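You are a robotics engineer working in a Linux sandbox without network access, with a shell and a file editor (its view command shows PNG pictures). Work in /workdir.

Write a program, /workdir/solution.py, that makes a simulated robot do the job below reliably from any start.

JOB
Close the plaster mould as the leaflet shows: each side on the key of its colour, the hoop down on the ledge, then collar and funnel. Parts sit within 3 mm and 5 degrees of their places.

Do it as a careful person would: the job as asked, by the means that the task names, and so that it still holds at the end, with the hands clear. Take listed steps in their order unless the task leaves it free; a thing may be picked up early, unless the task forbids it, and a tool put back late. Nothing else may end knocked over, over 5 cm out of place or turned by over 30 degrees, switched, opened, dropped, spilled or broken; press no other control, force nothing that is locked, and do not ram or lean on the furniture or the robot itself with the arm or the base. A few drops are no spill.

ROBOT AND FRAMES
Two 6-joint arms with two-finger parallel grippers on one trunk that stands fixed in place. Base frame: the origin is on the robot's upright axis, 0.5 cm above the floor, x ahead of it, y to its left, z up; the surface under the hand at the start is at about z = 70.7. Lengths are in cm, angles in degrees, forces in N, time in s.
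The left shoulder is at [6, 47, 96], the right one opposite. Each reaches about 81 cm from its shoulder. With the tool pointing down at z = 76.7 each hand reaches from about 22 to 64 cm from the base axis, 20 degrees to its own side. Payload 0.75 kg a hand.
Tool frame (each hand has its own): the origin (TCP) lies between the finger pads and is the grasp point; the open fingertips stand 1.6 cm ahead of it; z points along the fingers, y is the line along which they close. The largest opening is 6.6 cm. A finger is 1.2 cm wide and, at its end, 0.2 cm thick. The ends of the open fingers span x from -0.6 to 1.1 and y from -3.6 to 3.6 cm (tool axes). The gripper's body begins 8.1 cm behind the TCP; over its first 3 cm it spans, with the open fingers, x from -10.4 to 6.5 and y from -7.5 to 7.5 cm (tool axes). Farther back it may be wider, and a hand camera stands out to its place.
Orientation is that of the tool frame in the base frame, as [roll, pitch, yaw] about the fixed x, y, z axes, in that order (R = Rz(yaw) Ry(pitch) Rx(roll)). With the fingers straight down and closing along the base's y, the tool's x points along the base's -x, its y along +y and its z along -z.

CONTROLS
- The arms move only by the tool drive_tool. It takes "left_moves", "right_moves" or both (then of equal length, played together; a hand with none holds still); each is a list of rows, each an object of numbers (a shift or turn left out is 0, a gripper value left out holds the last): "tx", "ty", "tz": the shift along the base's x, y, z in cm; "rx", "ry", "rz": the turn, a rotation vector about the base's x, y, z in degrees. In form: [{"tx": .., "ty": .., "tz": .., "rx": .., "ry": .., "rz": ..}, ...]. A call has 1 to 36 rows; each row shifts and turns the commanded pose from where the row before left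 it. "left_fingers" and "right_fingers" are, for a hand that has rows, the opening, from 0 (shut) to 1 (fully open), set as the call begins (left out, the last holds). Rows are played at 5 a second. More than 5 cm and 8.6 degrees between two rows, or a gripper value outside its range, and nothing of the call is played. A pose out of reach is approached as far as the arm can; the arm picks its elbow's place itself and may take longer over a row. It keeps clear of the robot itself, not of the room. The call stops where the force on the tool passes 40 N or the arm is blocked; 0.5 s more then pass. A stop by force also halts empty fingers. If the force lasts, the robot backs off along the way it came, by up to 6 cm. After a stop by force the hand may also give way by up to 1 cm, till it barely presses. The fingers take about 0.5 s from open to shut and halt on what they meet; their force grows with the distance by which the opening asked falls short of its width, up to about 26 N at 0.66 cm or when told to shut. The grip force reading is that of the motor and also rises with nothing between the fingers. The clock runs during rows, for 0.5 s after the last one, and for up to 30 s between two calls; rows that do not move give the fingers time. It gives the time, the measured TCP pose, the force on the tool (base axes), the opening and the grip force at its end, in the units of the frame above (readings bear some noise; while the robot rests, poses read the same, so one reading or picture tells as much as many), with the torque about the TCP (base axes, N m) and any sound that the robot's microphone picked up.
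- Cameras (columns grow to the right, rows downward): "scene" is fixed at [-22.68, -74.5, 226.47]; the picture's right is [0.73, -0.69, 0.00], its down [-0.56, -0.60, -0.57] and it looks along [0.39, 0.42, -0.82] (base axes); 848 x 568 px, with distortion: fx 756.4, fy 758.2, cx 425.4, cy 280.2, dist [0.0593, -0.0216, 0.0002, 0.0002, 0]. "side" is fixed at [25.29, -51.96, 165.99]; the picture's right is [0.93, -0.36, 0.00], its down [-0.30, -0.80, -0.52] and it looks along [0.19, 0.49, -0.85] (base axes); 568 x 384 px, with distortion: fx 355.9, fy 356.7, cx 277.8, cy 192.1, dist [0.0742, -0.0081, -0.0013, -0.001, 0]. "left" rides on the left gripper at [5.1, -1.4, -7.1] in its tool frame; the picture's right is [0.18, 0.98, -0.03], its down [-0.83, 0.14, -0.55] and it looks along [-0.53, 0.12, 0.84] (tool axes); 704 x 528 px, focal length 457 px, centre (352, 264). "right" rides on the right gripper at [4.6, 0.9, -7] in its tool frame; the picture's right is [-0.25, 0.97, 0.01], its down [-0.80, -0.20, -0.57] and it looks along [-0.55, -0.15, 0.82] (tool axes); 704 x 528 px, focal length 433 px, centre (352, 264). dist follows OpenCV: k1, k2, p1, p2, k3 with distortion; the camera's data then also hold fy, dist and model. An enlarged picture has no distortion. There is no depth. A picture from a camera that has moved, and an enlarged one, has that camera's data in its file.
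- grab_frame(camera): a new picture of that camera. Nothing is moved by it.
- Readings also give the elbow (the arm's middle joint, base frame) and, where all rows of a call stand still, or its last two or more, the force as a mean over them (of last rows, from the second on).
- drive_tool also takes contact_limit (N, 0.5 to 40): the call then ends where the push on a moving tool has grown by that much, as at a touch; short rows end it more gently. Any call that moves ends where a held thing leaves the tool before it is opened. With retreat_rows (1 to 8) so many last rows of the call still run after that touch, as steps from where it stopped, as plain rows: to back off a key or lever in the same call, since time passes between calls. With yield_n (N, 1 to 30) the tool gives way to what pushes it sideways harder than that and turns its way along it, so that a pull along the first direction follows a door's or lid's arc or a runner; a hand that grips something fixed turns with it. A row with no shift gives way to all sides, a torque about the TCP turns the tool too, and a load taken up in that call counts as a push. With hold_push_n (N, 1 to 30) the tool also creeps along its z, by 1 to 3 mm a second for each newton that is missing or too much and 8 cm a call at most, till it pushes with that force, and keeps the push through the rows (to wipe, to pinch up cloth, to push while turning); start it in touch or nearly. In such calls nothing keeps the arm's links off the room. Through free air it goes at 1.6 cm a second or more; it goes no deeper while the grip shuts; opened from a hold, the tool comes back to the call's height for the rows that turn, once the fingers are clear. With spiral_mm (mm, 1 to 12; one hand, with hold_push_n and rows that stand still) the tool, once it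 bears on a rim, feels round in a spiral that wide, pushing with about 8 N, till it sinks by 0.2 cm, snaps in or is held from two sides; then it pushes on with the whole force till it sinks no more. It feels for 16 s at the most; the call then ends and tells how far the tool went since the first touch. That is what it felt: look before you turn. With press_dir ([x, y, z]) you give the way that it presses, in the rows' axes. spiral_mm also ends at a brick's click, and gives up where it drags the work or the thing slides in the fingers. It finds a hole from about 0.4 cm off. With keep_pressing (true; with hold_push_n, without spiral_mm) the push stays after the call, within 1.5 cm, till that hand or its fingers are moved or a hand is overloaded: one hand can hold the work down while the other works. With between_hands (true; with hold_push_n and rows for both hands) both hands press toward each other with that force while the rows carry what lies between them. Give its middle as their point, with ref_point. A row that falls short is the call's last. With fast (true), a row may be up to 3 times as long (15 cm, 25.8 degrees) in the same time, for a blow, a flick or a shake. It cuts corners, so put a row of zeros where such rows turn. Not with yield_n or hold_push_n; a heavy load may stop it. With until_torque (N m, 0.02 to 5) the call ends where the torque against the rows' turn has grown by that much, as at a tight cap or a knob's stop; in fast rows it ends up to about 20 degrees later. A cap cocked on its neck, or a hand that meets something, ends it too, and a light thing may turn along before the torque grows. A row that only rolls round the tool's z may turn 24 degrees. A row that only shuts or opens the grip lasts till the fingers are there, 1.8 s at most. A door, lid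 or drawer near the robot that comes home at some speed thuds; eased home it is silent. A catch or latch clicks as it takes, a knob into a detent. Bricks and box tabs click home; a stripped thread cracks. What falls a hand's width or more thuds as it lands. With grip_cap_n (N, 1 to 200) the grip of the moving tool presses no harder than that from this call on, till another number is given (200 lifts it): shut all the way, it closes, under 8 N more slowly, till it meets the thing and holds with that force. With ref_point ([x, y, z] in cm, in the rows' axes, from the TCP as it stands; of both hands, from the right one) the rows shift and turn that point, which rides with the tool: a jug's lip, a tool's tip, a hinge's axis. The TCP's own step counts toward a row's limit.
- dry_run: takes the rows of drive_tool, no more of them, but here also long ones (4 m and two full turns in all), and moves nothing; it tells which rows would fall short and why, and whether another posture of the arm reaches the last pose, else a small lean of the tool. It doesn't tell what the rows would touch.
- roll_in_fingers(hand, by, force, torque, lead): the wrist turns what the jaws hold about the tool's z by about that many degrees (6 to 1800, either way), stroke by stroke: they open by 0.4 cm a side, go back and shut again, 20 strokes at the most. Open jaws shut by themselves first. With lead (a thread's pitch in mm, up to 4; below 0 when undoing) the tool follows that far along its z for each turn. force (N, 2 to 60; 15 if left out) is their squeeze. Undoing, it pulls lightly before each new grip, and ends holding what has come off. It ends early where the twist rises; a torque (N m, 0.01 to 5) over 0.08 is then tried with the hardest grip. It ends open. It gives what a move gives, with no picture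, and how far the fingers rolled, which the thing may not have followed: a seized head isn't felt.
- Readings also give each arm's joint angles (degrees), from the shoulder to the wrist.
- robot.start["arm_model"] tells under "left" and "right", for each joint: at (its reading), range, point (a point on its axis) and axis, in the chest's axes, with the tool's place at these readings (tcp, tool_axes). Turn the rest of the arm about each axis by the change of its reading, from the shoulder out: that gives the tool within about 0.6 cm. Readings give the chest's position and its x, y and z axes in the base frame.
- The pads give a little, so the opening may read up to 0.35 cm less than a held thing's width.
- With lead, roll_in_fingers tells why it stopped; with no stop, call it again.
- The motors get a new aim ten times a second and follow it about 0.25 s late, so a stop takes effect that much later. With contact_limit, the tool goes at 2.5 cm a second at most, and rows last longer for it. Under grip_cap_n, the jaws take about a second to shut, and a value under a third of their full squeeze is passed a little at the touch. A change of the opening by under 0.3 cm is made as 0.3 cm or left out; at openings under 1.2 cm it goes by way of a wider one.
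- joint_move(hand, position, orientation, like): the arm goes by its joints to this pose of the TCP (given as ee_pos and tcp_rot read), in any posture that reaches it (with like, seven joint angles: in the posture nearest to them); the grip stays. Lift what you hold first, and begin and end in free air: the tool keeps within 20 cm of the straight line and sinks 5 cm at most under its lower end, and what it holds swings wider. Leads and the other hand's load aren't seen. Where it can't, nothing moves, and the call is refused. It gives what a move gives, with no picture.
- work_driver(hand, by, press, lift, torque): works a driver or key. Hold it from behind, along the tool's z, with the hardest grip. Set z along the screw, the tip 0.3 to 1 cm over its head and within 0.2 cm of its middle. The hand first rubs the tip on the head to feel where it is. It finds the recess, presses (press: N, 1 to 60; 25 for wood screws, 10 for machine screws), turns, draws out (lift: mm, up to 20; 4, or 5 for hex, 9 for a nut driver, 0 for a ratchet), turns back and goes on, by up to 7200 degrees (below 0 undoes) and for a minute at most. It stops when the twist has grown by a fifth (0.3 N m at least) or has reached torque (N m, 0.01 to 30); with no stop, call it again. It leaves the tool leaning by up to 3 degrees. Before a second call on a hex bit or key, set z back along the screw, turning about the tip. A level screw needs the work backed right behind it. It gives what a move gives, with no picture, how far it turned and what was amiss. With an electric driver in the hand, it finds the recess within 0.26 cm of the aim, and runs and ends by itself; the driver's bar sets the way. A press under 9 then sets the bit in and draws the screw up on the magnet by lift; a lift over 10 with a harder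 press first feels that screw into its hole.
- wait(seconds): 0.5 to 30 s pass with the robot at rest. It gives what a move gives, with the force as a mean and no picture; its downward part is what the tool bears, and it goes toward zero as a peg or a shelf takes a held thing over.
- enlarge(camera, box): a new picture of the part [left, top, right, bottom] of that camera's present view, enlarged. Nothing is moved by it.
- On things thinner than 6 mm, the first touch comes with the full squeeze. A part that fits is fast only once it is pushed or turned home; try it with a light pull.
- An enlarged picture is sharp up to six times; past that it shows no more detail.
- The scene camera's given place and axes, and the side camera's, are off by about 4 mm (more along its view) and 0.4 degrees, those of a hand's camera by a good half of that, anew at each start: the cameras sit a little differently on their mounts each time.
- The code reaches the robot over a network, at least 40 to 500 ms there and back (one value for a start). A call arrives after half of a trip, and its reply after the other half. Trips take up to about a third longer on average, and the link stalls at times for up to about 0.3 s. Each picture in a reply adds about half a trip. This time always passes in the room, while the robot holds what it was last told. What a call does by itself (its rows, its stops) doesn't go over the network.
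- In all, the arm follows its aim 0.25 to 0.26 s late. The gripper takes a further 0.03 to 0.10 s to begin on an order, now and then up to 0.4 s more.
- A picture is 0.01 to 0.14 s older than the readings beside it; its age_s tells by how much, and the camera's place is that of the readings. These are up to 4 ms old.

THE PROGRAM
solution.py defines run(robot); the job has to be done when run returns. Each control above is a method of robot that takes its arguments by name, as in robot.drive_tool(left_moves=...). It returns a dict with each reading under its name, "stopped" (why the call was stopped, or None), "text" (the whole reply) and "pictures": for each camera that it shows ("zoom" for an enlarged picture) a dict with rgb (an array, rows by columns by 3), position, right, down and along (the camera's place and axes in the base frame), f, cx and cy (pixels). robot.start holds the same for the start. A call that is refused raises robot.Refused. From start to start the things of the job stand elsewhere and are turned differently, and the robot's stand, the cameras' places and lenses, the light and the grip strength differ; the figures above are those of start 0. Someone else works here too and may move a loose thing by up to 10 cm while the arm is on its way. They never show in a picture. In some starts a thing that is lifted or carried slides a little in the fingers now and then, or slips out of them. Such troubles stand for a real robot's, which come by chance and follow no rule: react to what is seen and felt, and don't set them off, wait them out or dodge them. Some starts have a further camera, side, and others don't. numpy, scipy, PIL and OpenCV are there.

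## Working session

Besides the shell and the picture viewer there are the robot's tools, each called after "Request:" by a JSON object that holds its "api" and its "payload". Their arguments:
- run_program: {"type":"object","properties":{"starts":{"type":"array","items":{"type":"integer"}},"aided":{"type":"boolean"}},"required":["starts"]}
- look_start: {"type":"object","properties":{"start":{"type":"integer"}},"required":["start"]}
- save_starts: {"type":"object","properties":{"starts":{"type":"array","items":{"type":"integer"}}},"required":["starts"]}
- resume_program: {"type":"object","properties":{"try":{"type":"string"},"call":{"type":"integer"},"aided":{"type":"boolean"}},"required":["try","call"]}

Start 0 reads:
time: 0.0
left_ee_pos: [31.08, 16.93, 104.41]
left_tcp_rot: [179.0, -0.8, 179.8]
left_ft_force: [-0.7, 0.1, -0.6]
left_torque: [0.02, 0.0, -0.02]
left_finger_gap: 6.6
left_gripper_force: 0.1
left_joint angles: [50.1, 7.1, 0.0, 84.2, 0.0, 90.0, 49.9]
left_elbow: [12.2, 39.58, 124.99]
right_ee_pos: [36.81, -19.67, 98.95]
right_tcp_rot: [-179.1, -0.9, -179.9]
right_ft_force: [0.0, -0.6, -0.7]
right_torque: [0.0, 0.01, -0.04]
right_finger_gap: 6.6
right_gripper_force: 0.1
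right_joint angles: [41.6, 12.1, 0.0, 87.9, 0.0, 81.4, 41.4]
right_elbow: [15.0, -38.99, 124.1]
chest position: [0.01, -0.01, 96.0]
chest axes: [[1.0, -0.0004, 0.0], [0.0004, 1.0, 0.0], [0.0, 0.0, 1.0]]
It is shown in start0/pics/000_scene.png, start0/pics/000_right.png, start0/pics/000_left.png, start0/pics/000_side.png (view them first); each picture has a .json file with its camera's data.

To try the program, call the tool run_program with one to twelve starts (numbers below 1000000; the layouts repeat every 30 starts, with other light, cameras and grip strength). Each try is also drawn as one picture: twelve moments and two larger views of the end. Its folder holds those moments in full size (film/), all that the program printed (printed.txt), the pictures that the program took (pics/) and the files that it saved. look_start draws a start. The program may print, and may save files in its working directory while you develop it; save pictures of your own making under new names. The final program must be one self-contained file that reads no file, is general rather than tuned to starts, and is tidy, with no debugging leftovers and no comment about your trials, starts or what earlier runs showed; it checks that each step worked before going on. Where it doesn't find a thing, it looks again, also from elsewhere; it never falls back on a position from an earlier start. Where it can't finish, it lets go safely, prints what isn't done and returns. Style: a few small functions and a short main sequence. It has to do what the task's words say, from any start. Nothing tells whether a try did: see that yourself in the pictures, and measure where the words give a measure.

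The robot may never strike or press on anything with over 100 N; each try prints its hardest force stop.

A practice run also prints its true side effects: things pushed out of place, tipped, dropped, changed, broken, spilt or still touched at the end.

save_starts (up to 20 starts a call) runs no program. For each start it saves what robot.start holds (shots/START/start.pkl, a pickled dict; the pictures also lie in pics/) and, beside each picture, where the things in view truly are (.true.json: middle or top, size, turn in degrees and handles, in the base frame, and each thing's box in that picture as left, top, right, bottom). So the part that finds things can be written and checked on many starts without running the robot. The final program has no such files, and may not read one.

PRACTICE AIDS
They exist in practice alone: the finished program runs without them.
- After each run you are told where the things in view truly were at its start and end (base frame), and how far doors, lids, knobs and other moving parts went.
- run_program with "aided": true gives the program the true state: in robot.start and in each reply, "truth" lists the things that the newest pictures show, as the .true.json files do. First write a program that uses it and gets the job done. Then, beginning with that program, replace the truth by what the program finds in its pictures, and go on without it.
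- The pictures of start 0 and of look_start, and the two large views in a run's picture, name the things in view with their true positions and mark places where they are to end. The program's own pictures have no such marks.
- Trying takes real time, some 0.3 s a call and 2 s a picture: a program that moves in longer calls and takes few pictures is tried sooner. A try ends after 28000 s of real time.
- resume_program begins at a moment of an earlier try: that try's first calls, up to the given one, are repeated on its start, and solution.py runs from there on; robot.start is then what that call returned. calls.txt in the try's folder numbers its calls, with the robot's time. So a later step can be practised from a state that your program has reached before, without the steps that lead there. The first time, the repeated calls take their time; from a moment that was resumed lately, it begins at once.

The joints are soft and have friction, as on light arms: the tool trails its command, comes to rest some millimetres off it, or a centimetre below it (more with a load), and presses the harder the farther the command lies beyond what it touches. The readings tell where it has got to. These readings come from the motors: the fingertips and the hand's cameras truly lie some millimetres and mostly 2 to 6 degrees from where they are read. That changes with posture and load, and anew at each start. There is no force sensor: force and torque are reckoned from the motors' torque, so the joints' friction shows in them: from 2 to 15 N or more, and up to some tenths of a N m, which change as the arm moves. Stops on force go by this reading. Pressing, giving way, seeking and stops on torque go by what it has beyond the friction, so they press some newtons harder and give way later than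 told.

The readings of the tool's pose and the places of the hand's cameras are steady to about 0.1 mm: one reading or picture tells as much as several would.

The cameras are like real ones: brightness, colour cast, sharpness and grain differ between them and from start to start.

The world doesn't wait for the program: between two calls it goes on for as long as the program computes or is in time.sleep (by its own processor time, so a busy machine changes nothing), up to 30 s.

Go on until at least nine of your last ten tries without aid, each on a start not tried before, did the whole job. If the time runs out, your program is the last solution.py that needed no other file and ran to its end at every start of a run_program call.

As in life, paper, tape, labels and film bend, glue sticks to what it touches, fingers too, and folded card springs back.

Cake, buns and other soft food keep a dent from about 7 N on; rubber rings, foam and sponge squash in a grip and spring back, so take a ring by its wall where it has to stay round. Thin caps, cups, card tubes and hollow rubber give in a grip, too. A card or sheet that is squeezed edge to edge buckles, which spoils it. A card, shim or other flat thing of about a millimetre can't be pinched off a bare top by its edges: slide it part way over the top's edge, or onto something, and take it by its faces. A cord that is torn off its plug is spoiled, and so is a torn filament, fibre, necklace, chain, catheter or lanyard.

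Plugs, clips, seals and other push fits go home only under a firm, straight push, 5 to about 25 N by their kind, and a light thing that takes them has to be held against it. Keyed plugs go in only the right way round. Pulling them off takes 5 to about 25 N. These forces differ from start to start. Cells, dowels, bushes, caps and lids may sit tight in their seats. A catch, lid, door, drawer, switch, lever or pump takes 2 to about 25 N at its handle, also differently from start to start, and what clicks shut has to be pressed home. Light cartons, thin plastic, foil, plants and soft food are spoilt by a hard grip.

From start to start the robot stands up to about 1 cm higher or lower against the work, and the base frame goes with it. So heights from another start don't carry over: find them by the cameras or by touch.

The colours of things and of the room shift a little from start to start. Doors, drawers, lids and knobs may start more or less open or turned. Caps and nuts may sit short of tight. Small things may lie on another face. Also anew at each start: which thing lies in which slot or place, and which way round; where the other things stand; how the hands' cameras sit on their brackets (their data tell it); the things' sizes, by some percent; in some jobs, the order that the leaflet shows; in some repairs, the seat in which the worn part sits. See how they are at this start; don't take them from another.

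```bash
cd /workdir && ls -laR . | head -50 && for f in start0/pics/*.json; do echo $f; cat $f; echo; done; nproc; free -g; python3 -V
```

```text
.:
total 16
drwxr-xr-x  4 agent agent 4096 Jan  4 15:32 .
drwxr-xr-x 22 root  root  4096 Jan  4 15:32 ..
drwxr-xr-x  2 agent agent 4096 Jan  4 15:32 pics
drwxr-xr-x  3 agent agent 4096 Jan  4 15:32 start0

./pics:
total 8
drwxr-xr-x 2 agent agent 4096 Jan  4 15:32 .
drwxr-xr-x 4 agent agent 4096 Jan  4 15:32 ..

./start0:
total 12
drwxr-xr-x 3 agent agent 4096 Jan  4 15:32 .
drwxr-xr-x 4 agent agent 4096 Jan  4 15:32 ..
drwxr-xr-x 2 agent agent 4096 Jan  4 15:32 pics

./start0/pics:
total 1944
drwxr-xr-x 2 agent agent   4096 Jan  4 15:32 .
drwxr-xr-x 3 agent agent   4096 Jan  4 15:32 ..
-rw-r--r-- 1 agent agent    194 Jan  1  1970 000_left.json
-rw-r--r-- 1 agent agent 425191 Jan  1  1970 000_left.png
-rw-r--r-- 1 agent agent    198 Jan  1  1970 000_right.json
-rw-r--r-- 1 agent agent 480370 Jan  1  1970 000_right.png
-rw-r--r-- 1 agent agent    273 Jan  1  1970 000_scene.json
-rw-r--r-- 1 agent agent 704573 Jan  1  1970 000_scene.png
-rw-r--r-- 1 agent agent    275 Jan  1  1970 000_side.json
-rw-r--r-- 1 agent agent 347297 Jan  1  1970 000_side.png
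start0/pics/000_left.json
{"position": [26.16, 15.41, 111.49], "right": [-0.174, 0.9837, 0.0455], "down": [0.8337, 0.1225, 0.5383], "along": [0.524, 0.1317, -0.8415], "f": 456.7, "cx": 352.0, "cy": 264.0, "age_s": 0.017}
start0/pics/000_right.json
{"position": [32.3, -18.57, 106.06], "right": [0.2444, 0.9693, -0.0249], "down": [0.8048, -0.1885, 0.5628], "along": [0.5409, -0.1576, -0.8262], "f": 432.9, "cx": 352.0, "cy": 264.0, "age_s": 0.018}
start0/pics/000_scene.json
{"position": [-22.68, -74.5, 226.47], "right": [0.7276, -0.686, 0.0], "down": [-0.5619, -0.596, -0.5737], "along": [0.3936, 0.4174, -0.8191], "f": 756.4, "cx": 425.4, "cy": 280.2, "fy": 758.2, "dist": [0.0593, -0.0216, 0.0002, 0.0002, 0], "model": "radial", "age_s": 0.032}
start0/pics/000_side.json
{"position": [25.29, -51.96, 165.99], "right": [0.9337, -0.3579, 0.0], "down": [-0.305, -0.7956, -0.5234], "along": [0.1874, 0.4887, -0.8521], "f": 355.9, "cx": 277.8, "cy": 192.1, "fy": 356.7, "dist": [0.0742, -0.0081, -0.0013, -0.001, 0], "model": "radial", "age_s": 0.041}
2
               total        used        free      shared  buff/cache   available
Mem:               3           0           3           0           0           3
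Swap:              0           0           0
Python 3.13.15
```

View /workdir/start0/pics/000_scene.png

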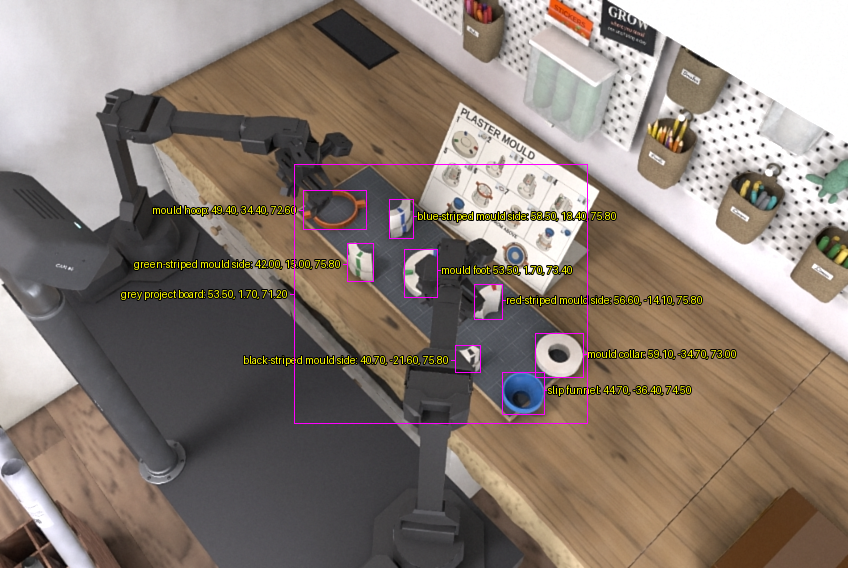

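View /workdir/start0/pics/000_right.png

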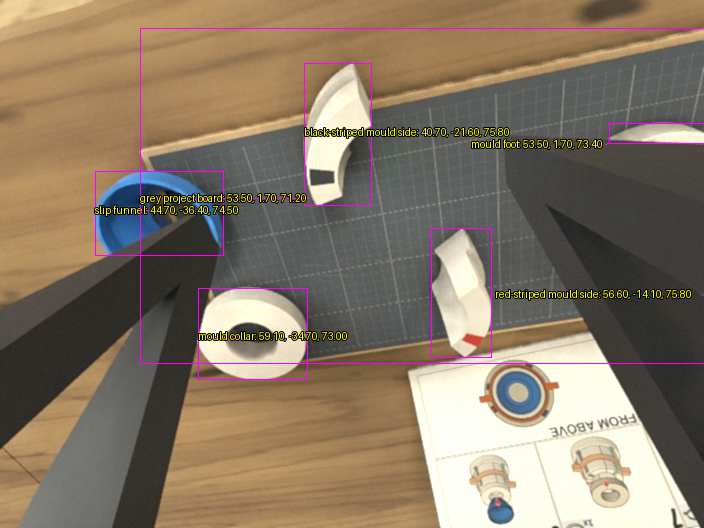

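View /workdir/start0/pics/000_left.png

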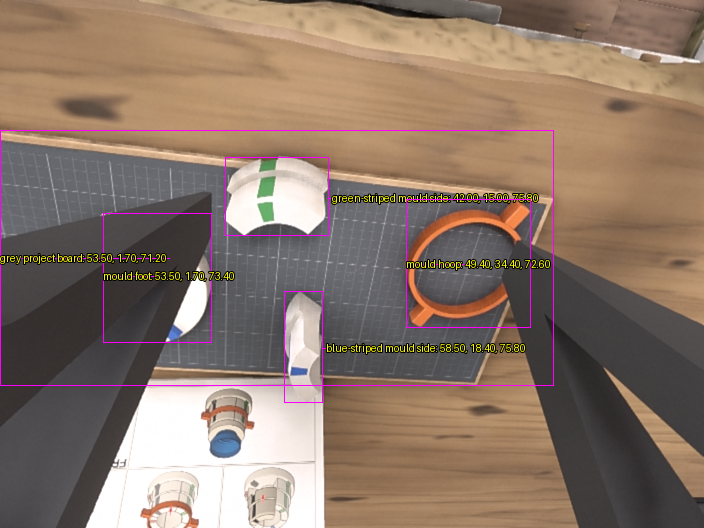

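View /workdir/start0/pics/000_side.png

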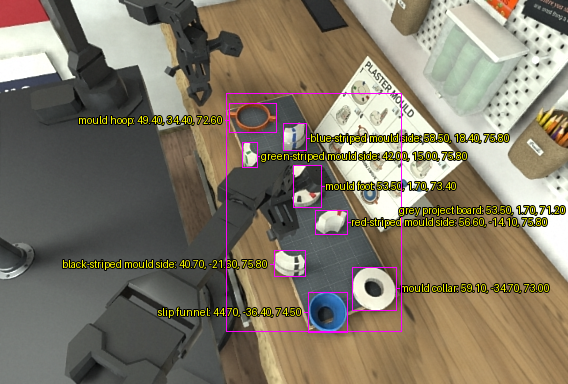

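Request:
{"api": "save_starts", "payload": {"starts": [0,1,2,3,4,5,6,7,8,9,10,11,12,13,14,15,16,17,18,19]}}

```text
shots/0: start.pkl, pics/000_scene.true.json, pics/000_right.true.json, pics/000_left.true.json, pics/000_side.true.json
shots/1: start.pkl, pics/000_scene.true.json, pics/000_right.true.json, pics/000_left.true.json, pics/000_side.true.json
shots/2: start.pkl, pics/000_scene.true.json, pics/000_right.true.json, pics/000_left.true.json, pics/000_side.true.json
shots/3: start.pkl, pics/000_scene.true.json, pics/000_right.true.json, pics/000_left.true.json, pics/000_side.true.json
shots/4: start.pkl, pics/000_scene.true.json, pics/000_right.true.json, pics/000_left.true.json, pics/000_side.true.json
shots/5: start.pkl, pics/000_scene.true.json, pics/000_right.true.json, pics/000_left.true.json, pics/000_side.true.json
shots/6: start.pkl, pics/000_scene.true.json, pics/000_right.true.json, pics/000_left.true.json, pics/000_side.true.json
shots/7: start.pkl, pics/000_scene.true.json, pics/000_right.true.json, pics/000_left.true.json, pics/000_side.true.json
shots/8: start.pkl, pics/000_scene.true.json, pics/000_right.true.json, pics/000_left.true.json, pics/000_side.true.json
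shots/9: start.pkl, pics/000_scene.true.json, pics/000_right.true.json, pics/000_left.true.json, pics/000_side.true.json
shots/10: start.pkl, pics/000_scene.true.json, pics/000_right.true.json, pics/000_left.true.json, pics/000_side.true.json
shots/11: start.pkl, pics/000_scene.true.json, pics/000_right.true.json, pics/000_left.true.json, pics/000_side.true.json
shots/12: start.pkl, pics/000_scene.true.json, pics/000_right.true.json, pics/000_left.true.json, pics/000_side.true.json
shots/13: start.pkl, pics/000_scene.true.json, pics/000_right.true.json, pics/000_left.true.json, pics/000_side.true.json
shots/14: start.pkl, pics/000_scene.true.json, pics/000_right.true.json, pics/000_left.true.json, pics/000_side.true.json
shots/15: start.pkl, pics/000_scene.true.json, pics/000_right.true.json, pics/000_left.true.json, pics/000_side.true.json
shots/16: start.pkl, pics/000_scene.true.json, pics/000_right.true.json, pics/000_left.true.json, pics/000_side.true.json
shots/17: start.pkl, pics/000_scene.true.json, pics/000_right.true.json, pics/000_left.true.json, pics/000_side.true.json
shots/18: start.pkl, pics/000_scene.true.json, pics/000_right.true.json, pics/000_left.true.json, pics/000_side.true.json
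shots/19: start.pkl, pics/000_scene.true.json, pics/000_right.true.json, pics/000_left.true.json, pics/000_side.true.json
```

```bash
cd /workdir && ls -R . | head -40
```

```text
.:
pics
shots
start0

./pics:

./shots:
0
1
10
11
12
13
14
15
16
17
18
19
2
3
4
5
6
7
8
9

./shots/0:
pics
start.pkl

./shots/0/pics:
000_left.json
000_left.png
000_left.true.json
000_right.json
000_right.png
000_right.true.json
```

```bash
cd /workdir && cat shots/0/pics/000_scene.true.json; echo; cat shots/1/pics/000_scene.true.json; echo; python3 -c "
import pickle
s=pickle.load(open('shots/0/start.pkl','rb'))
for k,v in s.items():
    if k=='pictures':
        for c,p in v.items(): print(c,{a:(b if a!='rgb' else b.shape) for a,b in p.items()})
    else: print(k,':',v)
"; python3 -c "import cv2,scipy,numpy;print(cv2.__version__,scipy.__version__,numpy.__version__)"; pip list 2>/dev/null
```

```text
{"time_s": 0.0, "things": [{"name": "red-striped mould side", "centre": [56.6, -14.1, 75.8], "size": [4.0, 8.4, 8.0], "yaw": 78.0, "tilt": 0, "foot_top_z": [71.8, 79.8], "box": [474, 284, 502, 319]}, {"name": "blue-striped mould side", "centre": [58.5, 18.4, 75.8], "size": [4.0, 8.4, 8.0], "yaw": -84.0, "tilt": 0, "foot_top_z": [71.8, 79.8], "box": [389, 199, 413, 238]}, {"name": "green-striped mould side", "centre": [42.0, 15.0, 75.8], "size": [4.0, 8.4, 8.0], "yaw": -174.0, "tilt": 0, "foot_top_z": [71.8, 79.8], "box": [347, 243, 373, 281]}, {"name": "black-striped mould side", "centre": [40.7, -21.6, 75.8], "size": [4.0, 8.4, 8.0], "yaw": -125.0, "tilt": 0, "foot_top_z": [71.8, 79.8], "box": [455, 345, 480, 372]}, {"name": "mould hoop", "centre": [49.4, 34.4, 72.6], "size": [12.0, 16.6, 1.7], "yaw": 62.0, "tilt": 0, "foot_top_z": [71.8, 73.5], "box": [303, 190, 366, 229]}, {"name": "mould collar",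 "centre": [59.1, -34.7, 73.0], "size": [10.6, 10.6, 2.5], "yaw": 176.0, "tilt": 0, "foot_top_z": [71.8, 74.3], "box": [535, 333, 583, 377]}, {"name": "slip funnel", "centre": [44.7, -36.4, 74.5], "size": [9.0, 9.0, 5.5], "yaw": 60.0, "tilt": 0, "foot_top_z": [71.8, 77.2], "box": [502, 372, 544, 414]}, {"name": "mould foot", "centre": [53.5, 1.7, 73.4], "size": [13.9, 13.9, 3.2], "yaw": -91.0, "tilt": 0, "foot_top_z": [71.8, 75.0], "box": [404, 249, 437, 297]}, {"name": "grey project board", "centre": [53.5, 1.7, 71.2], "size": [79.7, 25.9, 1.1], "yaw": -91.0, "tilt": 0, "foot_top_z": [70.7, 71.8], "box": [294, 164, 587, 423]}]}
{"time_s": 0.0, "things": [{"name": "red-striped mould side", "centre": [42.3, -16.5, 76.4], "size": [4.4, 9.2, 8.8], "yaw": -177.0, "tilt": 0, "foot_top_z": [72.0, 80.8], "box": [472, 284, 505, 358]}, {"name": "blue-striped mould side", "centre": [60.0, 9.5, 76.4], "size": [4.4, 9.2, 8.8], "yaw": -79.0, "tilt": 0, "foot_top_z": [72.0, 80.8], "box": [599, 228, 659, 284]}, {"name": "green-striped mould side", "centre": [34.5, 12.6, 73.0], "size": [4.4, 9.2, 8.8], "yaw": 17.0, "tilt": 98, "foot_top_z": [69.7, 76.3], "box": [461, 216, 526, 257]}, {"name": "black-striped mould side", "centre": [59.3, -22.7, 76.4], "size": [4.4, 9.2, 8.8], "yaw": -86.0, "tilt": 0, "foot_top_z": [72.0, 80.8], "box": [555, 340, 625, 409]}, {"name": "mould hoop", "centre": [59.0, 27.6, 73.0], "size": [13.2, 18.1, 1.9], "yaw": -117.0, "tilt": 0, "foot_top_z": [72.0, 73.9], "box": [596, 199, 679, 245]}, {"name": "mould collar", "centre": [62.0, -37.5, 73.4], "size": [11.5, 11.5, 2.8], "yaw": 77.0, "tilt": 0, "foot_top_z": [72.0, 74.8], "box": [541, 430, 637, 514]}, {"name": "slip funnel", "centre": [46.1, -31.4, 75.0], "size": [9.9, 9.9, 6.0], "yaw": -99.0, "tilt": 0, "foot_top_z":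 [72.0, 78.0], "box": [447, 358, 520, 427]}, {"name": "mould foot", "centre": [54.5, -5.7, 73.8], "size": [15.3, 15.3, 3.5], "yaw": -89.0, "tilt": 0, "foot_top_z": [72.0, 75.6], "box": [530, 280, 628, 349]}, {"name": "grey project board", "centre": [54.5, -5.7, 71.5], "size": [79.8, 25.9, 1.1], "yaw": -89.0, "tilt": 0, "foot_top_z": [70.9, 72.0], "box": [421, 195, 679, 550]}]}
stopped : None
text : time: 0.0
left_ee_pos: [31.08, 16.93, 104.41]
left_tcp_rot: [179.0, -0.8, 179.8]
left_ft_force: [-0.7, 0.1, -0.6]
left_torque: [0.02, 0.0, -0.02]
left_finger_gap: 6.6
left_gripper_force: 0.1
left_joint angles: [50.1, 7.1, 0.0, 84.2, 0.0, 90.0, 49.9]
left_elbow: [12.2, 39.58, 124.99]
right_ee_pos: [36.81, -19.67, 98.95]
right_tcp_rot: [-179.1, -0.9, -179.9]
right_ft_force: [0.0, -0.6, -0.7]
right_torque: [0.0, 0.01, -0.04]
right_finger_gap: 6.6
right_gripper_force: 0.1
right_joint angles: [41.6, 12.1, 0.0, 87.9, 0.0, 81.4, 41.4]
right_elbow: [15.0, -38.99, 124.1]
chest position: [0.01, -0.01, 96.0]
chest axes: [[1.0, -0.0004, 0.0], [0.0004, 1.0, 0.0], [0.0, 0.0, 1.0]]
time : 0.0
left_ee_pos : [31.08, 16.93, 104.41]
left_tcp_rot : [179.0, -0.8, 179.8]
left_ft_force : [-0.7, 0.1, -0.6]
left_torque : [0.02, 0.0, -0.02]
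left_finger_gap : 6.6
left_gripper_force : 0.1
left_joint angles : [50.1, 7.1, 0.0, 84.2, 0.0, 90.0, 49.9]
left_elbow : [12.2, 39.58, 124.99]
right_ee_pos : [36.81, -19.67, 98.95]
right_tcp_rot : [-179.1, -0.9, -179.9]
right_ft_force : [0.0, -0.6, -0.7]
right_torque : [0.0, 0.01, -0.04]
right_finger_gap : 6.6
right_gripper_force : 0.1
right_joint angles : [41.6, 12.1, 0.0, 87.9, 0.0, 81.4, 41.4]
right_elbow : [15.0, -38.99, 124.1]
chest position : [0.01, -0.01, 96.0]
chest axes : [[1.0, -0.0004, 0.0], [0.0004, 1.0, 0.0], [0.0, 0.0, 1.0]]
scene {'position': array([-22.68, -74.5 , 226.47]), 'right': array([ 0.7276, -0.686 ,  0.    ]), 'down': array([-0.5619, -0.596 , -0.5737]), 'along': array([ 0.3936,  0.4174, -0.8191]), 'f': 756.4, 'cx': 425.4, 'cy': 280.2, 'fy': 758.2, 'dist': array([ 0.0593, -0.0216,  0.0002,  0.0002,  0.    ]), 'model': 'radial', 'age_s': 0.032, 'rgb': (568, 848, 3)}
right {'position': array([ 32.3 , -18.57, 106.06]), 'right': array([ 0.2444,  0.9693, -0.0249]), 'down': array([ 0.8048, -0.1885,  0.5628]), 'along': array([ 0.5409, -0.1576, -0.8262]), 'f': 432.9, 'cx': 352.0, 'cy': 264.0, 'age_s': 0.018, 'rgb': (528, 704, 3)}
left {'position': array([ 26.16,  15.41, 111.49]), 'right': array([-0.174 ,  0.9837,  0.0455]), 'down': array([0.8337, 0.1225, 0.5383]), 'along': array([ 0.524 ,  0.1317, -0.8415]), 'f': 456.7, 'cx': 352.0, 'cy': 264.0, 'age_s': 0.017, 'rgb': (528, 704, 3)}
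side {'position': array([ 25.29, -51.96, 165.99]), 'right': array([ 0.9337, -0.3579,  0.    ]), 'down': array([-0.305 , -0.7956, -0.5234]), 'along': array([ 0.1874,  0.4887, -0.8521]), 'f': 355.9, 'cx': 277.8, 'cy': 192.1, 'fy': 356.7, 'dist': array([ 0.0742, -0.0081, -0.0013, -0.001 ,  0.    ]), 'model': 'radial', 'age_s': 0.041, 'rgb': (384, 568, 3)}
arm_model : {'left': {'at': [50.14, 7.06, 0.0, 84.21, 0.03, 90.02, 49.89], 'range': [[-175.0, 175.0], [-104.0, 70.0], [0.0, 0.0], [2.0, 178.0], [-175.0, 175.0], [-105.0, 126.0], [-175.0, 175.0]], 'point': [[6.0, 47.0, -4.8], [6.0, 47.0, 0.0], [6.0, 47.0, 0.0], [12.15, 39.63, 29.04], [24.97, 24.28, 28.6], [31.38, 16.61, 28.38], [31.22, 16.79, 17.9]], 'axis': [[0.0, 0.0, -1.0], [0.7676, 0.641, 0.0], [0.0, 0.0, 0.0], [0.7676, 0.641, 0.0], [-0.6408, 0.7674, 0.0222], [0.7676, 0.641, -0.0006], [0.0149, -0.0169, 0.9997]], 'slides': [False, False, False, False, False, False, False], 'tcp': [31.09, 16.95, 8.41], 'tool_axes': [[-0.9999, 0.0034, 0.0142], [0.0036, 0.9999, 0.0169], [-0.0141, 0.0169, -0.9998]]}, 'right': {'at': [41.59, 12.07, 0.0, 87.86, 0.0, 81.38, 41.41], 'range': [[-175.0, 175.0], [-104.0, 70.0], [0.0, 0.0], [2.0, 178.0], [-175.0, 175.0], [-105.0, 126.0], [-175.0, 175.0]], 'point': [[6.0, -47.0, -4.81], [6.0, -47.0, 0.0], [6.0, -47.0, 0.0], [15.05, -38.97, 28.09], [29.78, -25.89, 24.64], [37.15, -19.35, 22.92], [36.97, -19.51, 12.45]], 'axis': [[0.0, 0.0, 1.0], [-0.6638, 0.7479, 0.0], [0.0, 0.0, 0.0], [-0.6638, 0.7479, 0.0], [0.7367, 0.6539, -0.1724], [-0.6639, 0.7479, -0.0001], [-0.0171, -0.0153, -0.9997]], 'slides': [False, False, False, False, False, False, False], 'tcp': [36.81, -19.66, 2.95], 'tool_axes': [[-0.9999, -0.0023, 0.0163], [-0.0025, 0.9999, -0.0152], [-0.0163, -0.0153, -0.9998]]}}
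4.12.0 1.16.1 2.3.5
```

View /workdir/shots/1/pics/000_scene.png

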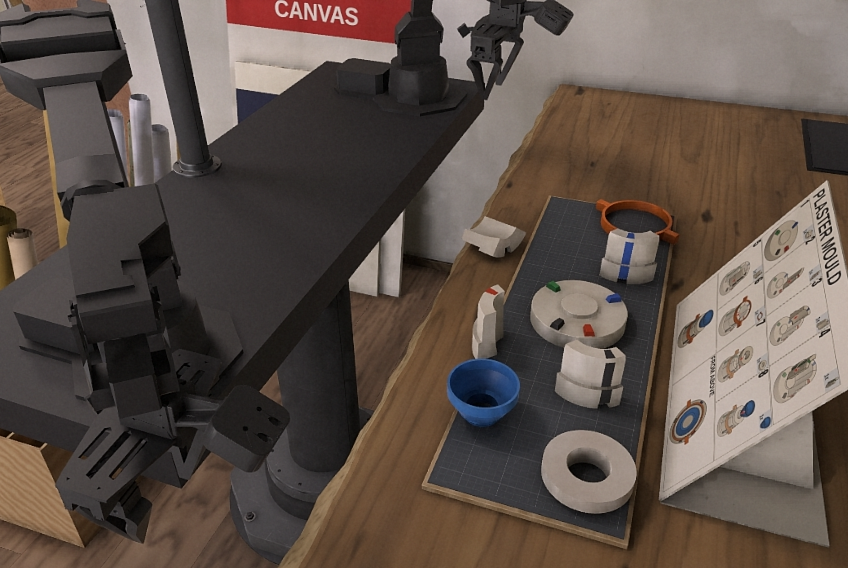

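Request:
{"api": "save_starts", "payload": {"starts": [20,21,22,23,24,25,26,27,28,29,30,31,32,33,34,35,36,37,38,61]}}

```text
shots/20: start.pkl, pics/000_scene.true.json, pics/000_right.true.json, pics/000_left.true.json, pics/000_side.true.json
shots/21: start.pkl, pics/000_scene.true.json, pics/000_right.true.json, pics/000_left.true.json, pics/000_side.true.json
shots/22: start.pkl, pics/000_scene.true.json, pics/000_right.true.json, pics/000_left.true.json, pics/000_side.true.json
shots/23: start.pkl, pics/000_scene.true.json, pics/000_right.true.json, pics/000_left.true.json, pics/000_side.true.json
shots/24: start.pkl, pics/000_scene.true.json, pics/000_right.true.json, pics/000_left.true.json, pics/000_side.true.json
shots/25: start.pkl, pics/000_scene.true.json, pics/000_right.true.json, pics/000_left.true.json, pics/000_side.true.json
shots/26: start.pkl, pics/000_scene.true.json, pics/000_right.true.json, pics/000_left.true.json, pics/000_side.true.json
shots/27: start.pkl, pics/000_scene.true.json, pics/000_right.true.json, pics/000_left.true.json, pics/000_side.true.json
shots/28: start.pkl, pics/000_scene.true.json, pics/000_right.true.json, pics/000_left.true.json, pics/000_side.true.json
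shots/29: start.pkl, pics/000_scene.true.json, pics/000_right.true.json, pics/000_left.true.json, pics/000_side.true.json
shots/30: start.pkl, pics/000_scene.true.json, pics/000_right.true.json, pics/000_left.true.json, pics/000_side.true.json
shots/31: start.pkl, pics/000_scene.true.json, pics/000_right.true.json, pics/000_left.true.json, pics/000_side.true.json
shots/32: start.pkl, pics/000_scene.true.json, pics/000_right.true.json, pics/000_left.true.json, pics/000_side.true.json
shots/33: start.pkl, pics/000_scene.true.json, pics/000_right.true.json, pics/000_left.true.json, pics/000_side.true.json
shots/34: start.pkl, pics/000_scene.true.json, pics/000_right.true.json, pics/000_left.true.json, pics/000_side.true.json
shots/35: start.pkl, pics/000_scene.true.json, pics/000_right.true.json, pics/000_left.true.json, pics/000_side.true.json
shots/36: start.pkl, pics/000_scene.true.json, pics/000_right.true.json, pics/000_left.true.json, pics/000_side.true.json
shots/37: start.pkl, pics/000_scene.true.json, pics/000_right.true.json, pics/000_left.true.json, pics/000_side.true.json
shots/38: start.pkl, pics/000_scene.true.json, pics/000_right.true.json, pics/000_left.true.json, pics/000_side.true.json
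shots/61: start.pkl, pics/000_scene.true.json, pics/000_right.true.json, pics/000_left.true.json, pics/000_side.true.json
```

```bash
cd /workdir && cat > survey.py <<'E'
import json,glob,pickle,os,sys
for s in sorted(int(x) for x in os.listdir('shots')):
    th={}
    for f in glob.glob(f'shots/{s}/pics/*.true.json'):
        for t in json.load(open(f))['things']: th[t['name']]=t
    st=pickle.load(open(f'shots/{s}/start.pkl','rb'))
    print('==',s,list(st['pictures']),st['pictures']['scene']['position'],st['pictures']['scene']['f'],st['left_ee_pos'],st['right_ee_pos'])
    for n,t in sorted(th.items()):
        print('   ',n[:14].ljust(14),t['centre'],t['size'],t['yaw'],t['tilt'],t['foot_top_z'])
E
python3 survey.py | head -130
```

```text
== 0 ['scene', 'right', 'left', 'side'] [-22.68 -74.5  226.47] 756.4 [31.08, 16.93, 104.41] [36.81, -19.67, 98.95]
    black-striped  [40.7, -21.6, 75.8] [4.0, 8.4, 8.0] -125.0 0 [71.8, 79.8]
    blue-striped m [58.5, 18.4, 75.8] [4.0, 8.4, 8.0] -84.0 0 [71.8, 79.8]
    green-striped  [42.0, 15.0, 75.8] [4.0, 8.4, 8.0] -174.0 0 [71.8, 79.8]
    grey project b [53.5, 1.7, 71.2] [79.7, 25.9, 1.1] -91.0 0 [70.7, 71.8]
    mould collar   [59.1, -34.7, 73.0] [10.6, 10.6, 2.5] 176.0 0 [71.8, 74.3]
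    mould foot     [53.5, 1.7, 73.4] [13.9, 13.9, 3.2] -91.0 0 [71.8, 75.0]
    mould hoop     [49.4, 34.4, 72.6] [12.0, 16.6, 1.7] 62.0 0 [71.8, 73.5]
    red-striped mo [56.6, -14.1, 75.8] [4.0, 8.4, 8.0] 78.0 0 [71.8, 79.8]
    slip funnel    [44.7, -36.4, 74.5] [9.0, 9.0, 5.5] 60.0 0 [71.8, 77.2]
== 1 ['scene', 'right', 'left', 'side'] [  64.56 -101.25  147.38] 730.8 [33.3, 11.98, 102.94] [30.65, -73.45, 97.36]
    black-striped  [59.3, -22.7, 76.4] [4.4, 9.2, 8.8] -86.0 0 [72.0, 80.8]
    blue-striped m [60.0, 9.5, 76.4] [4.4, 9.2, 8.8] -79.0 0 [72.0, 80.8]
    green-striped  [34.5, 12.6, 73.0] [4.4, 9.2, 8.8] 17.0 98 [69.7, 76.3]
    grey project b [54.5, -5.7, 71.5] [79.8, 25.9, 1.1] -89.0 0 [70.9, 72.0]
    mould collar   [62.0, -37.5, 73.4] [11.5, 11.5, 2.8] 77.0 0 [72.0, 74.8]
    mould foot     [54.5, -5.7, 73.8] [15.3, 15.3, 3.5] -89.0 0 [72.0, 75.6]
    mould hoop     [59.0, 27.6, 73.0] [13.2, 18.1, 1.9] -117.0 0 [72.0, 73.9]
    red-striped mo [42.3, -16.5, 76.4] [4.4, 9.2, 8.8] -177.0 0 [72.0, 80.8]
    slip funnel    [46.1, -31.4, 75.0] [9.9, 9.9, 6.0] -99.0 0 [72.0, 78.0]
== 2 ['scene', 'right', 'left', 'side'] [ 36.3   83.91 143.23] 607.3 [36.73, 19.88, 104.11] [32.9, -12.73, 100.55]
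    black-striped  [56.6, -16.6, 76.2] [3.9, 8.4, 7.9] 177.0 0 [72.2, 80.2]
    blue-striped m [47.4, 8.4, 75.9] [3.9, 8.4, 7.9] -90.0 12 [71.1, 80.7]
    green-striped  [48.2, 17.5, 75.9] [3.9, 8.4, 7.9] 73.0 12 [71.1, 80.7]
    grey project b [60.8, 3.7, 71.7] [74.8, 24.3, 1.0] -97.0 0 [71.2, 72.2]
    mould collar   [63.7, -28.7, 73.5] [10.5, 10.5, 2.5] -39.0 0 [72.2, 74.8]
    mould foot     [60.8, 3.7, 73.8] [13.8, 13.8, 3.2] -97.0 0 [72.2, 75.4]
    mould hoop     [62.1, 36.6, 73.1] [11.9, 16.4, 1.7] -79.0 0 [72.2, 73.9]
    red-striped mo [48.2, -14.3, 76.2] [3.9, 8.4, 7.9] -168.0 0 [72.2, 80.2]
    slip funnel    [46.0, -29.2, 74.9] [9.0, 9.0, 5.4] -10.0 0 [72.2, 77.7]
== 3 ['scene', 'right', 'left', 'side'] [  8.55 -82.69 161.8 ] 548.0 [33.4, 11.69, 104.13] [32.88, -71.15, 97.08]
    black-striped  [53.3, 17.1, 77.2] [4.3, 9.1, 8.7] -40.0 0 [72.9, 81.6]
    blue-striped m [65.9, 23.2, 77.2] [4.3, 9.1, 8.7] -6.0 0 [72.9, 81.6]
    green-striped  [57.3, -10.3, 77.2] [4.3, 9.1, 8.7] -101.0 0 [72.9, 81.6]
    grey project b [58.6, 5.8, 72.4] [76.4, 24.8, 1.1] -93.0 0 [71.8, 72.9]
    mould collar   [62.3, -27.2, 74.3] [11.4, 11.4, 2.8] 168.0 0 [72.9, 75.6]
    mould foot     [58.6, 5.8, 74.6] [15.1, 15.1, 3.5] -93.0 0 [72.9, 76.3]
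    mould hoop     [51.7, 33.2, 73.8] [13.0, 18.0, 1.8] -31.0 0 [72.9, 74.7]
    red-striped mo [47.5, -6.0, 77.2] [4.3, 9.1, 8.7] 87.0 0 [72.9, 81.6]
    slip funnel    [45.6, -18.8, 75.8] [9.8, 9.8, 5.9] -16.0 0 [72.9, 78.8]
== 4 ['scene', 'right', 'left', 'side'] [  -1.98 -100.44  171.61] 771.6 [34.47, 7.36, 99.98] [35.87, -21.39, 102.95]
    black-striped  [54.8, 6.8, 76.0] [4.1, 8.7, 8.2] 12.0 0 [71.9, 80.2]
    blue-striped m [37.6, -33.3, 76.0] [4.1, 8.7, 8.2] 93.0 0 [71.9, 80.2]
    green-striped  [42.8, 11.9, 76.0] [4.1, 8.7, 8.2] -26.0 0 [71.9, 80.2]
    grey project b [50.6, -14.2, 71.4] [78.2, 25.4, 1.1] -95.0 0 [70.8, 71.9]Traceback (most recent call last):
  File "/workdir/survey.py", line 9, in <module>
    print('   ',n[:14].ljust(14),t['centre'],t['size'],t['yaw'],t['tilt'],t['foot_top_z'])
                                             ~^^^^^^^^
KeyError: 'size'
```

```bash
cd /workdir && cat > survey.py <<'E'
import json,glob,pickle,os,sys
import numpy as np
def things(s):
    th={}
    for f in glob.glob(f'shots/{s}/pics/*.true.json'):
        for t in json.load(open(f))['things']:
            if 'size' in t or t['name'] not in th: th[t['name']]=t
    return th
if __name__=='__main__':
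  for s in sorted(int(x) for x in os.listdir('shots')):
    th=things(s)
    st=pickle.load(open(f'shots/{s}/start.pkl','rb'))
    f=th.get('mould foot',{})
    out=f"{s:2d} foot {f.get('centre')} {f.get('size',[0])[0]} {f.get('yaw')} | "
    for n,t in sorted(th.items()):
        if n in('mould foot','grey project board'): continue
        nm=n.split('-')[0] if 'striped' in n else n.split()[-1]
        c=t.get('centre',t.get('top'))
        out+=f"{nm[:4]} {c[0]:.0f},{c[1]:.0f}"+(f" T{t['tilt']}" if t.get('tilt') else '')+('' if 'size' in t else '?')+'; '
    print(out)
E
python3 survey.py; cat shots/4/pics/000_scene.true.json | tr '{' '\n' | grep -v size
```

```text
 0 foot [53.5, 1.7, 73.4] 13.9 -91.0 | blac 41,-22; blue 58,18; gree 42,15; coll 59,-35; hoop 49,34; red 57,-14; funn 45,-36; 
 1 foot [54.5, -5.7, 73.8] 15.3 -89.0 | blac 59,-23; blue 60,10; gree 34,13 T98; coll 62,-38; hoop 59,28; red 42,-16; funn 46,-31; 
 2 foot [60.8, 3.7, 73.8] 13.8 -97.0 | blac 57,-17; blue 47,8 T12; gree 48,18 T12; coll 64,-29; hoop 62,37; red 48,-14; funn 46,-29; 
 3 foot [58.6, 5.8, 74.6] 15.1 -93.0 | blac 53,17; blue 66,23; gree 57,-10; coll 62,-27; hoop 52,33; red 48,-6; funn 46,-19; 
 4 foot [50.6, -14.2, 73.6] 14.4 -95.0 | blac 55,7; blue 38,-33; gree 43,12; draw 46,-13?; coll 53,-38; hoop 58,24; red 38,-18; funn 37,-49; 
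 5 foot [53.9, 0.7, 73.2] 15.0 -83.0 | blac 62,-16; blue 35,-2 T93; gree 46,-20; coll 62,-35; hoop 51,34; red 43,14; funn 46,-35; 
 6 foot [55.8, 1.3, 73.6] 14.4 -94.0 | blac 60,14; blue 59,-14; gree 42,4 T14; coll 59,-26; hoop 58,29; red 44,-11; funn 45,-31; 
 7 foot [57.7, 19.0, 74.0] 14.3 -85.0 | blac 63,38; blue 64,9; gree 36,26 T98; draw 52,19?; coll 62,-6; hoop 41,37 T5; red 48,-10; funn 59,-24; 
 8 foot [54.5, -6.7, 74.0] 14.7 -94.0 | blac 57,8; blue 57,-25; gree 48,10; draw 49,-6?; coll 62,-38; hoop 58,28; red 41,-24; funn 42,-34; 
 9 foot [51.5, 2.4, 73.3] 14.9 -84.0 | blac 42,-11; blue 39,9; gree 53,19; coll 62,-29; hoop 41,34; red 42,-24; funn 44,-32; 
10 foot [46.6, 3.2, 74.2] 15.0 -85.0 | blac 38,15; blue 52,-11; gree 37,-13; leaf 72,10; coll 50,-21; hoop 38,34; red 51,16; funn 48,-34; 
11 foot [59.4, 13.6, 74.1] 13.7 -86.0 | blac 62,30; blue 54,2; gree 46,32; coll 65,-13; hoop 65,47; red 52,-16; funn 59,-29; 
12 foot [54.3, 10.6, 73.2] 13.9 -83.0 | blac 63,-2; blue 44,28; gree 50,-13; coll 61,-14; hoop 47,44; red 59,27; funn 57,-30 T16; 
13 foot [45.8, -4.2, 74.4] 13.8 -95.0 | blac 48,-19; blue 47,6; gree 34,-2; leaf 70,-5; coll 49,-30; hoop 50,26; red 36,-18; funn 35,-30; 
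14 foot [50.2, 1.7, 73.7] 14.3 -89.0 | blac 59,-15; blue 33,8 T93; gree 43,17; leaf 75,-10; draw 45,2?; coll 57,-30; hoop 52,31; red 43,-12; funn 45,-28; 
15 foot [61.4, -3.3, 73.7] 14.0 -84.0 | blac 55,-41; blue 66,10; gree 50,30; coll 69,-41 T16; hoop 62,31; red 51,-16; funn 54,-32; 
16 foot [61.5, 6.1, 74.2] 13.8 -83.0 | blac 67,-9; blue 66,20; gree 48,15; draw 56,6?; coll 63,-19; hoop 60,40; red 46,-12 T93; funn 60,-35; 
17 foot [55.0, 5.4, 73.9] 14.3 -91.0 | blac 47,21; blue 43,-11; gree 58,-9; coll 58,-22; hoop 53,44; red 60,23; funn 46,-37; 
18 foot [52.6, 4.3, 73.8] 14.1 -88.0 | blac 56,-10; blue 40,7; gree 44,22; leaf 75,-0; draw 47,5?; coll 60,-22; hoop 45,39; red 55,-31; funn 46,-39; 
19 foot [58.7, 3.7, 74.0] 13.9 -88.0 | blac 50,19; blue 41,0 T98; gree 52,-18; coll 64,-18; hoop 54,38; red 50,-11; funn 54,-31; 
20 foot [50.6, -2.0, 73.9] 14.1 -94.0 | blac 56,9; blue 40,-11; gree 73,21 T98; draw 46,67?; coll 55,-26; hoop 50,26; red 56,-16; funn 40,-41 T15; 
21 foot [58.0, 1.7, 73.1] 15.2 -96.0 | blac 50,17; blue 49,-13; gree 63,17; draw 53,3?; coll 62,-24; hoop 55,40 T6; red 44,-19; funn 45,-39 T58; 
22 foot [46.1, -2.8, 73.8] 13.9 -86.0 | blac 46,-16; blue 51,12; gree 36,-14; leaf 72,-6; coll 51,-33; hoop 41,30; red 38,7; funn 38,-41; 
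23 foot [46.0, -3.6, 73.4] 14.6 -83.0 | blac 40,16; blue 52,-19; gree 34,0; leaf 70,3; draw 41,-4?; coll 52,-27; hoop 36,32; red 42,-22; funn 49,-45; 
24 foot [49.5, 0.1, 74.7] 14.1 -91.0 | blac 52,-12; blue 39,3; gree 50,17; draw 40,1?; coll 54,-26; hoop 56,34; red 43,-20; funn 40,-36; 
25 foot [47.8, 2.4, 73.9] 13.8 -87.0 | blac 54,-42 T93; blue 41,14; gree 37,-9; leaf 73,-8; draw 37,2?; coll 52,-22; hoop 40,38; red 52,15; funn 33,-32 T58; 
26 foot [56.4, -9.1, 74.1] 14.1 -95.0 | blac 62,-22; blue 47,-19; gree 38,11 T98; coll 58,-34; hoop 57,28; red 61,4; funn 47,-44; 
27 foot [52.4, -1.4, 74.0] 13.7 -94.0 | blac 59,-17; blue 50,11; gree 38,6 T16; leaf 76,-7; coll 56,-29; hoop 48,28; red 39,-28; funn 49,-42; 
28 foot [60.0, -2.7, 73.2] 14.3 -95.0 | blac 62,-16; blue 68,15; gree 49,11; draw 55,-2?; coll 61,-38; hoop 65,35; red 50,-21; funn 48,-36; 
29 foot [55.7, -3.9, 74.8] 14.0 -89.0 | blac 37,-11 T93; blue 47,-25; gree 44,10; coll 61,-39; hoop 57,30; red 57,15; funn 47,-36; 
30 foot [53.5, 1.7, 73.4] 13.9 -91.0 | blac 41,-22; blue 58,18; gree 42,15; coll 59,-35; hoop 49,34; red 57,-14; funn 45,-36; 
31 foot [54.5, -5.7, 73.8] 15.3 -89.0 | blac 59,-23; blue 60,10; gree 34,13 T98; leaf 80,-16; draw 49,-5?; coll 62,-38; hoop 59,28; red 42,-16; funn 46,-31; 
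32 foot [60.8, 3.7, 73.8] 13.8 -97.0 | blac 57,-17; blue 47,8 T12; gree 48,18 T12; draw 56,5?; coll 64,-29; hoop 62,37; red 48,-14; funn 46,-29; 
33 foot [58.6, 5.8, 74.6] 15.1 -93.0 | blac 53,17; blue 66,23; gree 57,-10; coll 62,-27; hoop 52,33; red 48,-6; funn 46,-19; 
34 foot [50.6, -14.2, 73.6] 14.4 -95.0 | blac 55,7; blue 38,-33; gree 43,12; draw 46,-13?; coll 53,-38; hoop 58,24; red 38,-18; funn 37,-49; 
35 foot [53.9, 0.7, 73.2] 15.0 -83.0 | blac 62,-16; blue 35,-2 T93; gree 46,-20; leaf 80,5; draw 49,1?; coll 62,-35; hoop 51,34; red 43,14; funn 46,-35; 
36 foot None 0 None | blac 60,14; blue 59,-14; gree 42,4 T14; draw 50,70?; draw 55,70?; coll 59,-26; hoop 58,29; red 44,-11; funn 45,-31; 
37 foot [57.7, 19.0, 74.0] 14.3 -85.0 | blac 63,38; blue 64,9; gree 36,26 T98; coll 62,-6; hoop 41,37 T5; red 48,-10; funn 59,-24; 
38 foot [54.5, -6.7, 74.0] 14.7 -94.0 | blac 57,8; blue 57,-25; gree 48,10; leaf 80,-13; draw 49,-6?; coll 62,-38; hoop 58,28; red 41,-24; funn 42,-34; 
61 foot [54.5, -5.7, 73.8] 15.3 -89.0 | blac 59,-23; blue 60,10; gree 34,13 T98; draw 49,-5?; coll 62,-38; hoop 59,28; red 42,-16; funn 46,-31; 

"time_s": 0.0, "things": [
"name": "middle desk unit top drawer", "centre": [45.5, -13.3, 59.9], "handles": [[25.1, -11.6, 61.2]], "moves": "slides", "axis": [-1.0, 0.08, 0.0], "now": 0.0, "shut_open": [0.0, 31.3], "box": [343, 389, 353, 405]}]}
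```

```bash
cd /workdir && cat > solution.py <<'E'
import pickle
def run(robot):
    s=robot.start
    print(s.get('truth'))
    print([m for m in dir(robot) if not m.startswith('_')])
    for t in s['truth'] if isinstance(s['truth'],list) else []:
        pass
    for cam,box in [('scene',[415,95,605,290]),('scene',[430,100,530,190]),('scene',[500,140,600,230]),('scene',[420,160,520,250]),('scene',[490,200,590,290]),('side',[320,50,465,235])]:
        r=robot.enlarge(camera=cam,box=box)
        p=r['pictures']['zoom']
        print({k:(v if k!='rgb' else v.shape) for k,v in p.items()}, r.keys())
        print(r['text'])
E
```

```text
(no output)
```

Request:
{"api": "run_program", "payload": {"starts": [0], "aided": true}}

```text
start 0: the program ran to its end; ended at 3 s after 6 calls; force stops 0; side effects: none; picture: runs/003_start0/film.png
truly, at the start (base frame, cm): red-striped mould side middle [56.6, -14.1, 75.8], turned 78.0 degrees; blue-striped mould side middle [58.5, 18.4, 75.8], turned -84.0 degrees; green-striped mould side middle [42.0, 15.0, 75.8], turned -174.0 degrees; black-striped mould side middle [40.7, -21.6, 75.8], turned -125.0 degrees; mould hoop middle [49.4, 34.4, 72.6], turned 62.0 degrees; mould collar middle [59.1, -34.7, 73.0], turned 176.0 degrees; slip funnel middle [44.7, -36.4, 74.5], turned 60.0 degrees; mould foot middle [53.5, 1.7, 73.4], turned -91.0 degrees; grey project board middle [53.5, 1.7, 71.2], turned -91.0 degrees
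truly, at the end (base frame, cm): red-striped mould side middle [56.6, -14.1, 75.8], turned 78.0 degrees; blue-striped mould side middle [58.5, 18.4, 75.8], turned -84.0 degrees; green-striped mould side middle [42.0, 15.0, 75.8], turned -174.0 degrees; black-striped mould side middle [40.7, -21.6, 75.8], turned -125.0 degrees; mould hoop middle [49.4, 34.4, 72.6], turned 62.0 degrees; mould collar middle [59.1, -34.7, 73.0], turned 176.0 degrees; slip funnel middle [44.7, -36.4, 74.5], turned 60.0 degrees; mould foot middle [53.5, 1.7, 73.4], turned -91.0 degrees; grey project board middle [53.5, 1.7, 71.2], turned -91.0 degrees
 'yaw': -91.0, 'tilt': 0, 'foot_top_z': [70.7, 71.8]}]
['Refused', 'start']
{'position': array([-22.68, -74.5 , 226.47]), 'right': array([ 0.7276, -0.686 ,  0.    ]), 'down': array([-0.5619, -0.596 , -0.5737]), 'along': array([ 0.3936,  0.4174, -0.8191]), 'f': 2229.4, 'cx': 175.4, 'cy': 542.8, 'age_s': 0.023, 'rgb': (572, 848, 3)} dict_keys(['stopped', 'text', '2.95 times; it has an f, cx and cy of its own', 'truth', 'pictures'])
2.95 times; it has an f, cx and cy of its own
{'position': array([-22.68, -74.5 , 226.47]), 'right': array([ 0.7276, -0.686 ,  0.    ]), 'down': array([-0.5619, -0.596 , -0.5737]), 'along': array([ 0.3936,  0.4174, -0.8191]), 'f': 4840.0, 'cx': 75.2, 'cy': 1146.5, 'age_s': 0.021, 'rgb': (572, 848, 3)} dict_keys(['stopped', 'text', '6.40 times; it has an f, cx and cy of its own', 'truth', 'pictures'])
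6.40 times; it has an f, cx and cy of its own
{'position': array([-22.68, -74.5 , 226.47]), 'right': array([ 0.7276, -0.686 ,  0.    ]), 'down': array([-0.5619, -0.596 , -0.5737]), 'along': array([ 0.3936,  0.4174, -0.8191]), 'f': 4827.0, 'cx': -368.8, 'cy': 890.4, 'age_s': 0.026, 'rgb': (572, 848, 3)} dict_keys(['stopped', 'text', '6.38 times; it has an f, cx and cy of its own', 'truth', 'pictures'])
6.38 times; it has an f, cx and cy of its own
{'position': array([-22.68, -74.5 , 226.47]), 'right': array([ 0.7276, -0.686 ,  0.    ]), 'down': array([-0.5619, -0.596 , -0.5737]), 'along': array([ 0.3936,  0.4174, -0.8191]), 'f': 4822.7, 'cx': 139.8, 'cy': 763.4, 'age_s': 0.028, 'rgb': (572, 848, 3)} dict_keys(['stopped', 'text', '6.38 times; it has an f, cx and cy of its own', 'truth', 'pictures'])
6.38 times; it has an f, cx and cy of its own
{'position': array([-22.68, -74.5 , 226.47]), 'right': array([ 0.7276, -0.686 ,  0.    ]), 'down': array([-0.5619, -0.596 , -0.5737]), 'along': array([ 0.3936,  0.4174, -0.8191]), 'f': 4822.7, 'cx': -305.0, 'cy': 509.6, 'age_s': 0.033, 'rgb': (572, 848, 3)} dict_keys(['stopped', 'text', '6.38 times; it has an f, cx and cy of its own', 'truth', 'pictures'])
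6.38 times; it has an f, cx and cy of its own
{'position': array([ 25.29, -51.96, 165.99]), 'right': array([ 0.9337, -0.3579,  0.    ]), 'down': array([-0.305 , -0.7956, -0.5234]), 'along': array([ 0.1874,  0.4887, -0.8521]), 'f': 746.4, 'cx': 47.4, 'cy': 293.2, 'age_s': 0.037, 'rgb': (383, 568, 3)} dict_keys(['stopped', 'text', '2.10 times; it has an f, cx and cy of its own', 'truth', 'pictures'])
2.10 times; it has an f, cx and cy of its own
```

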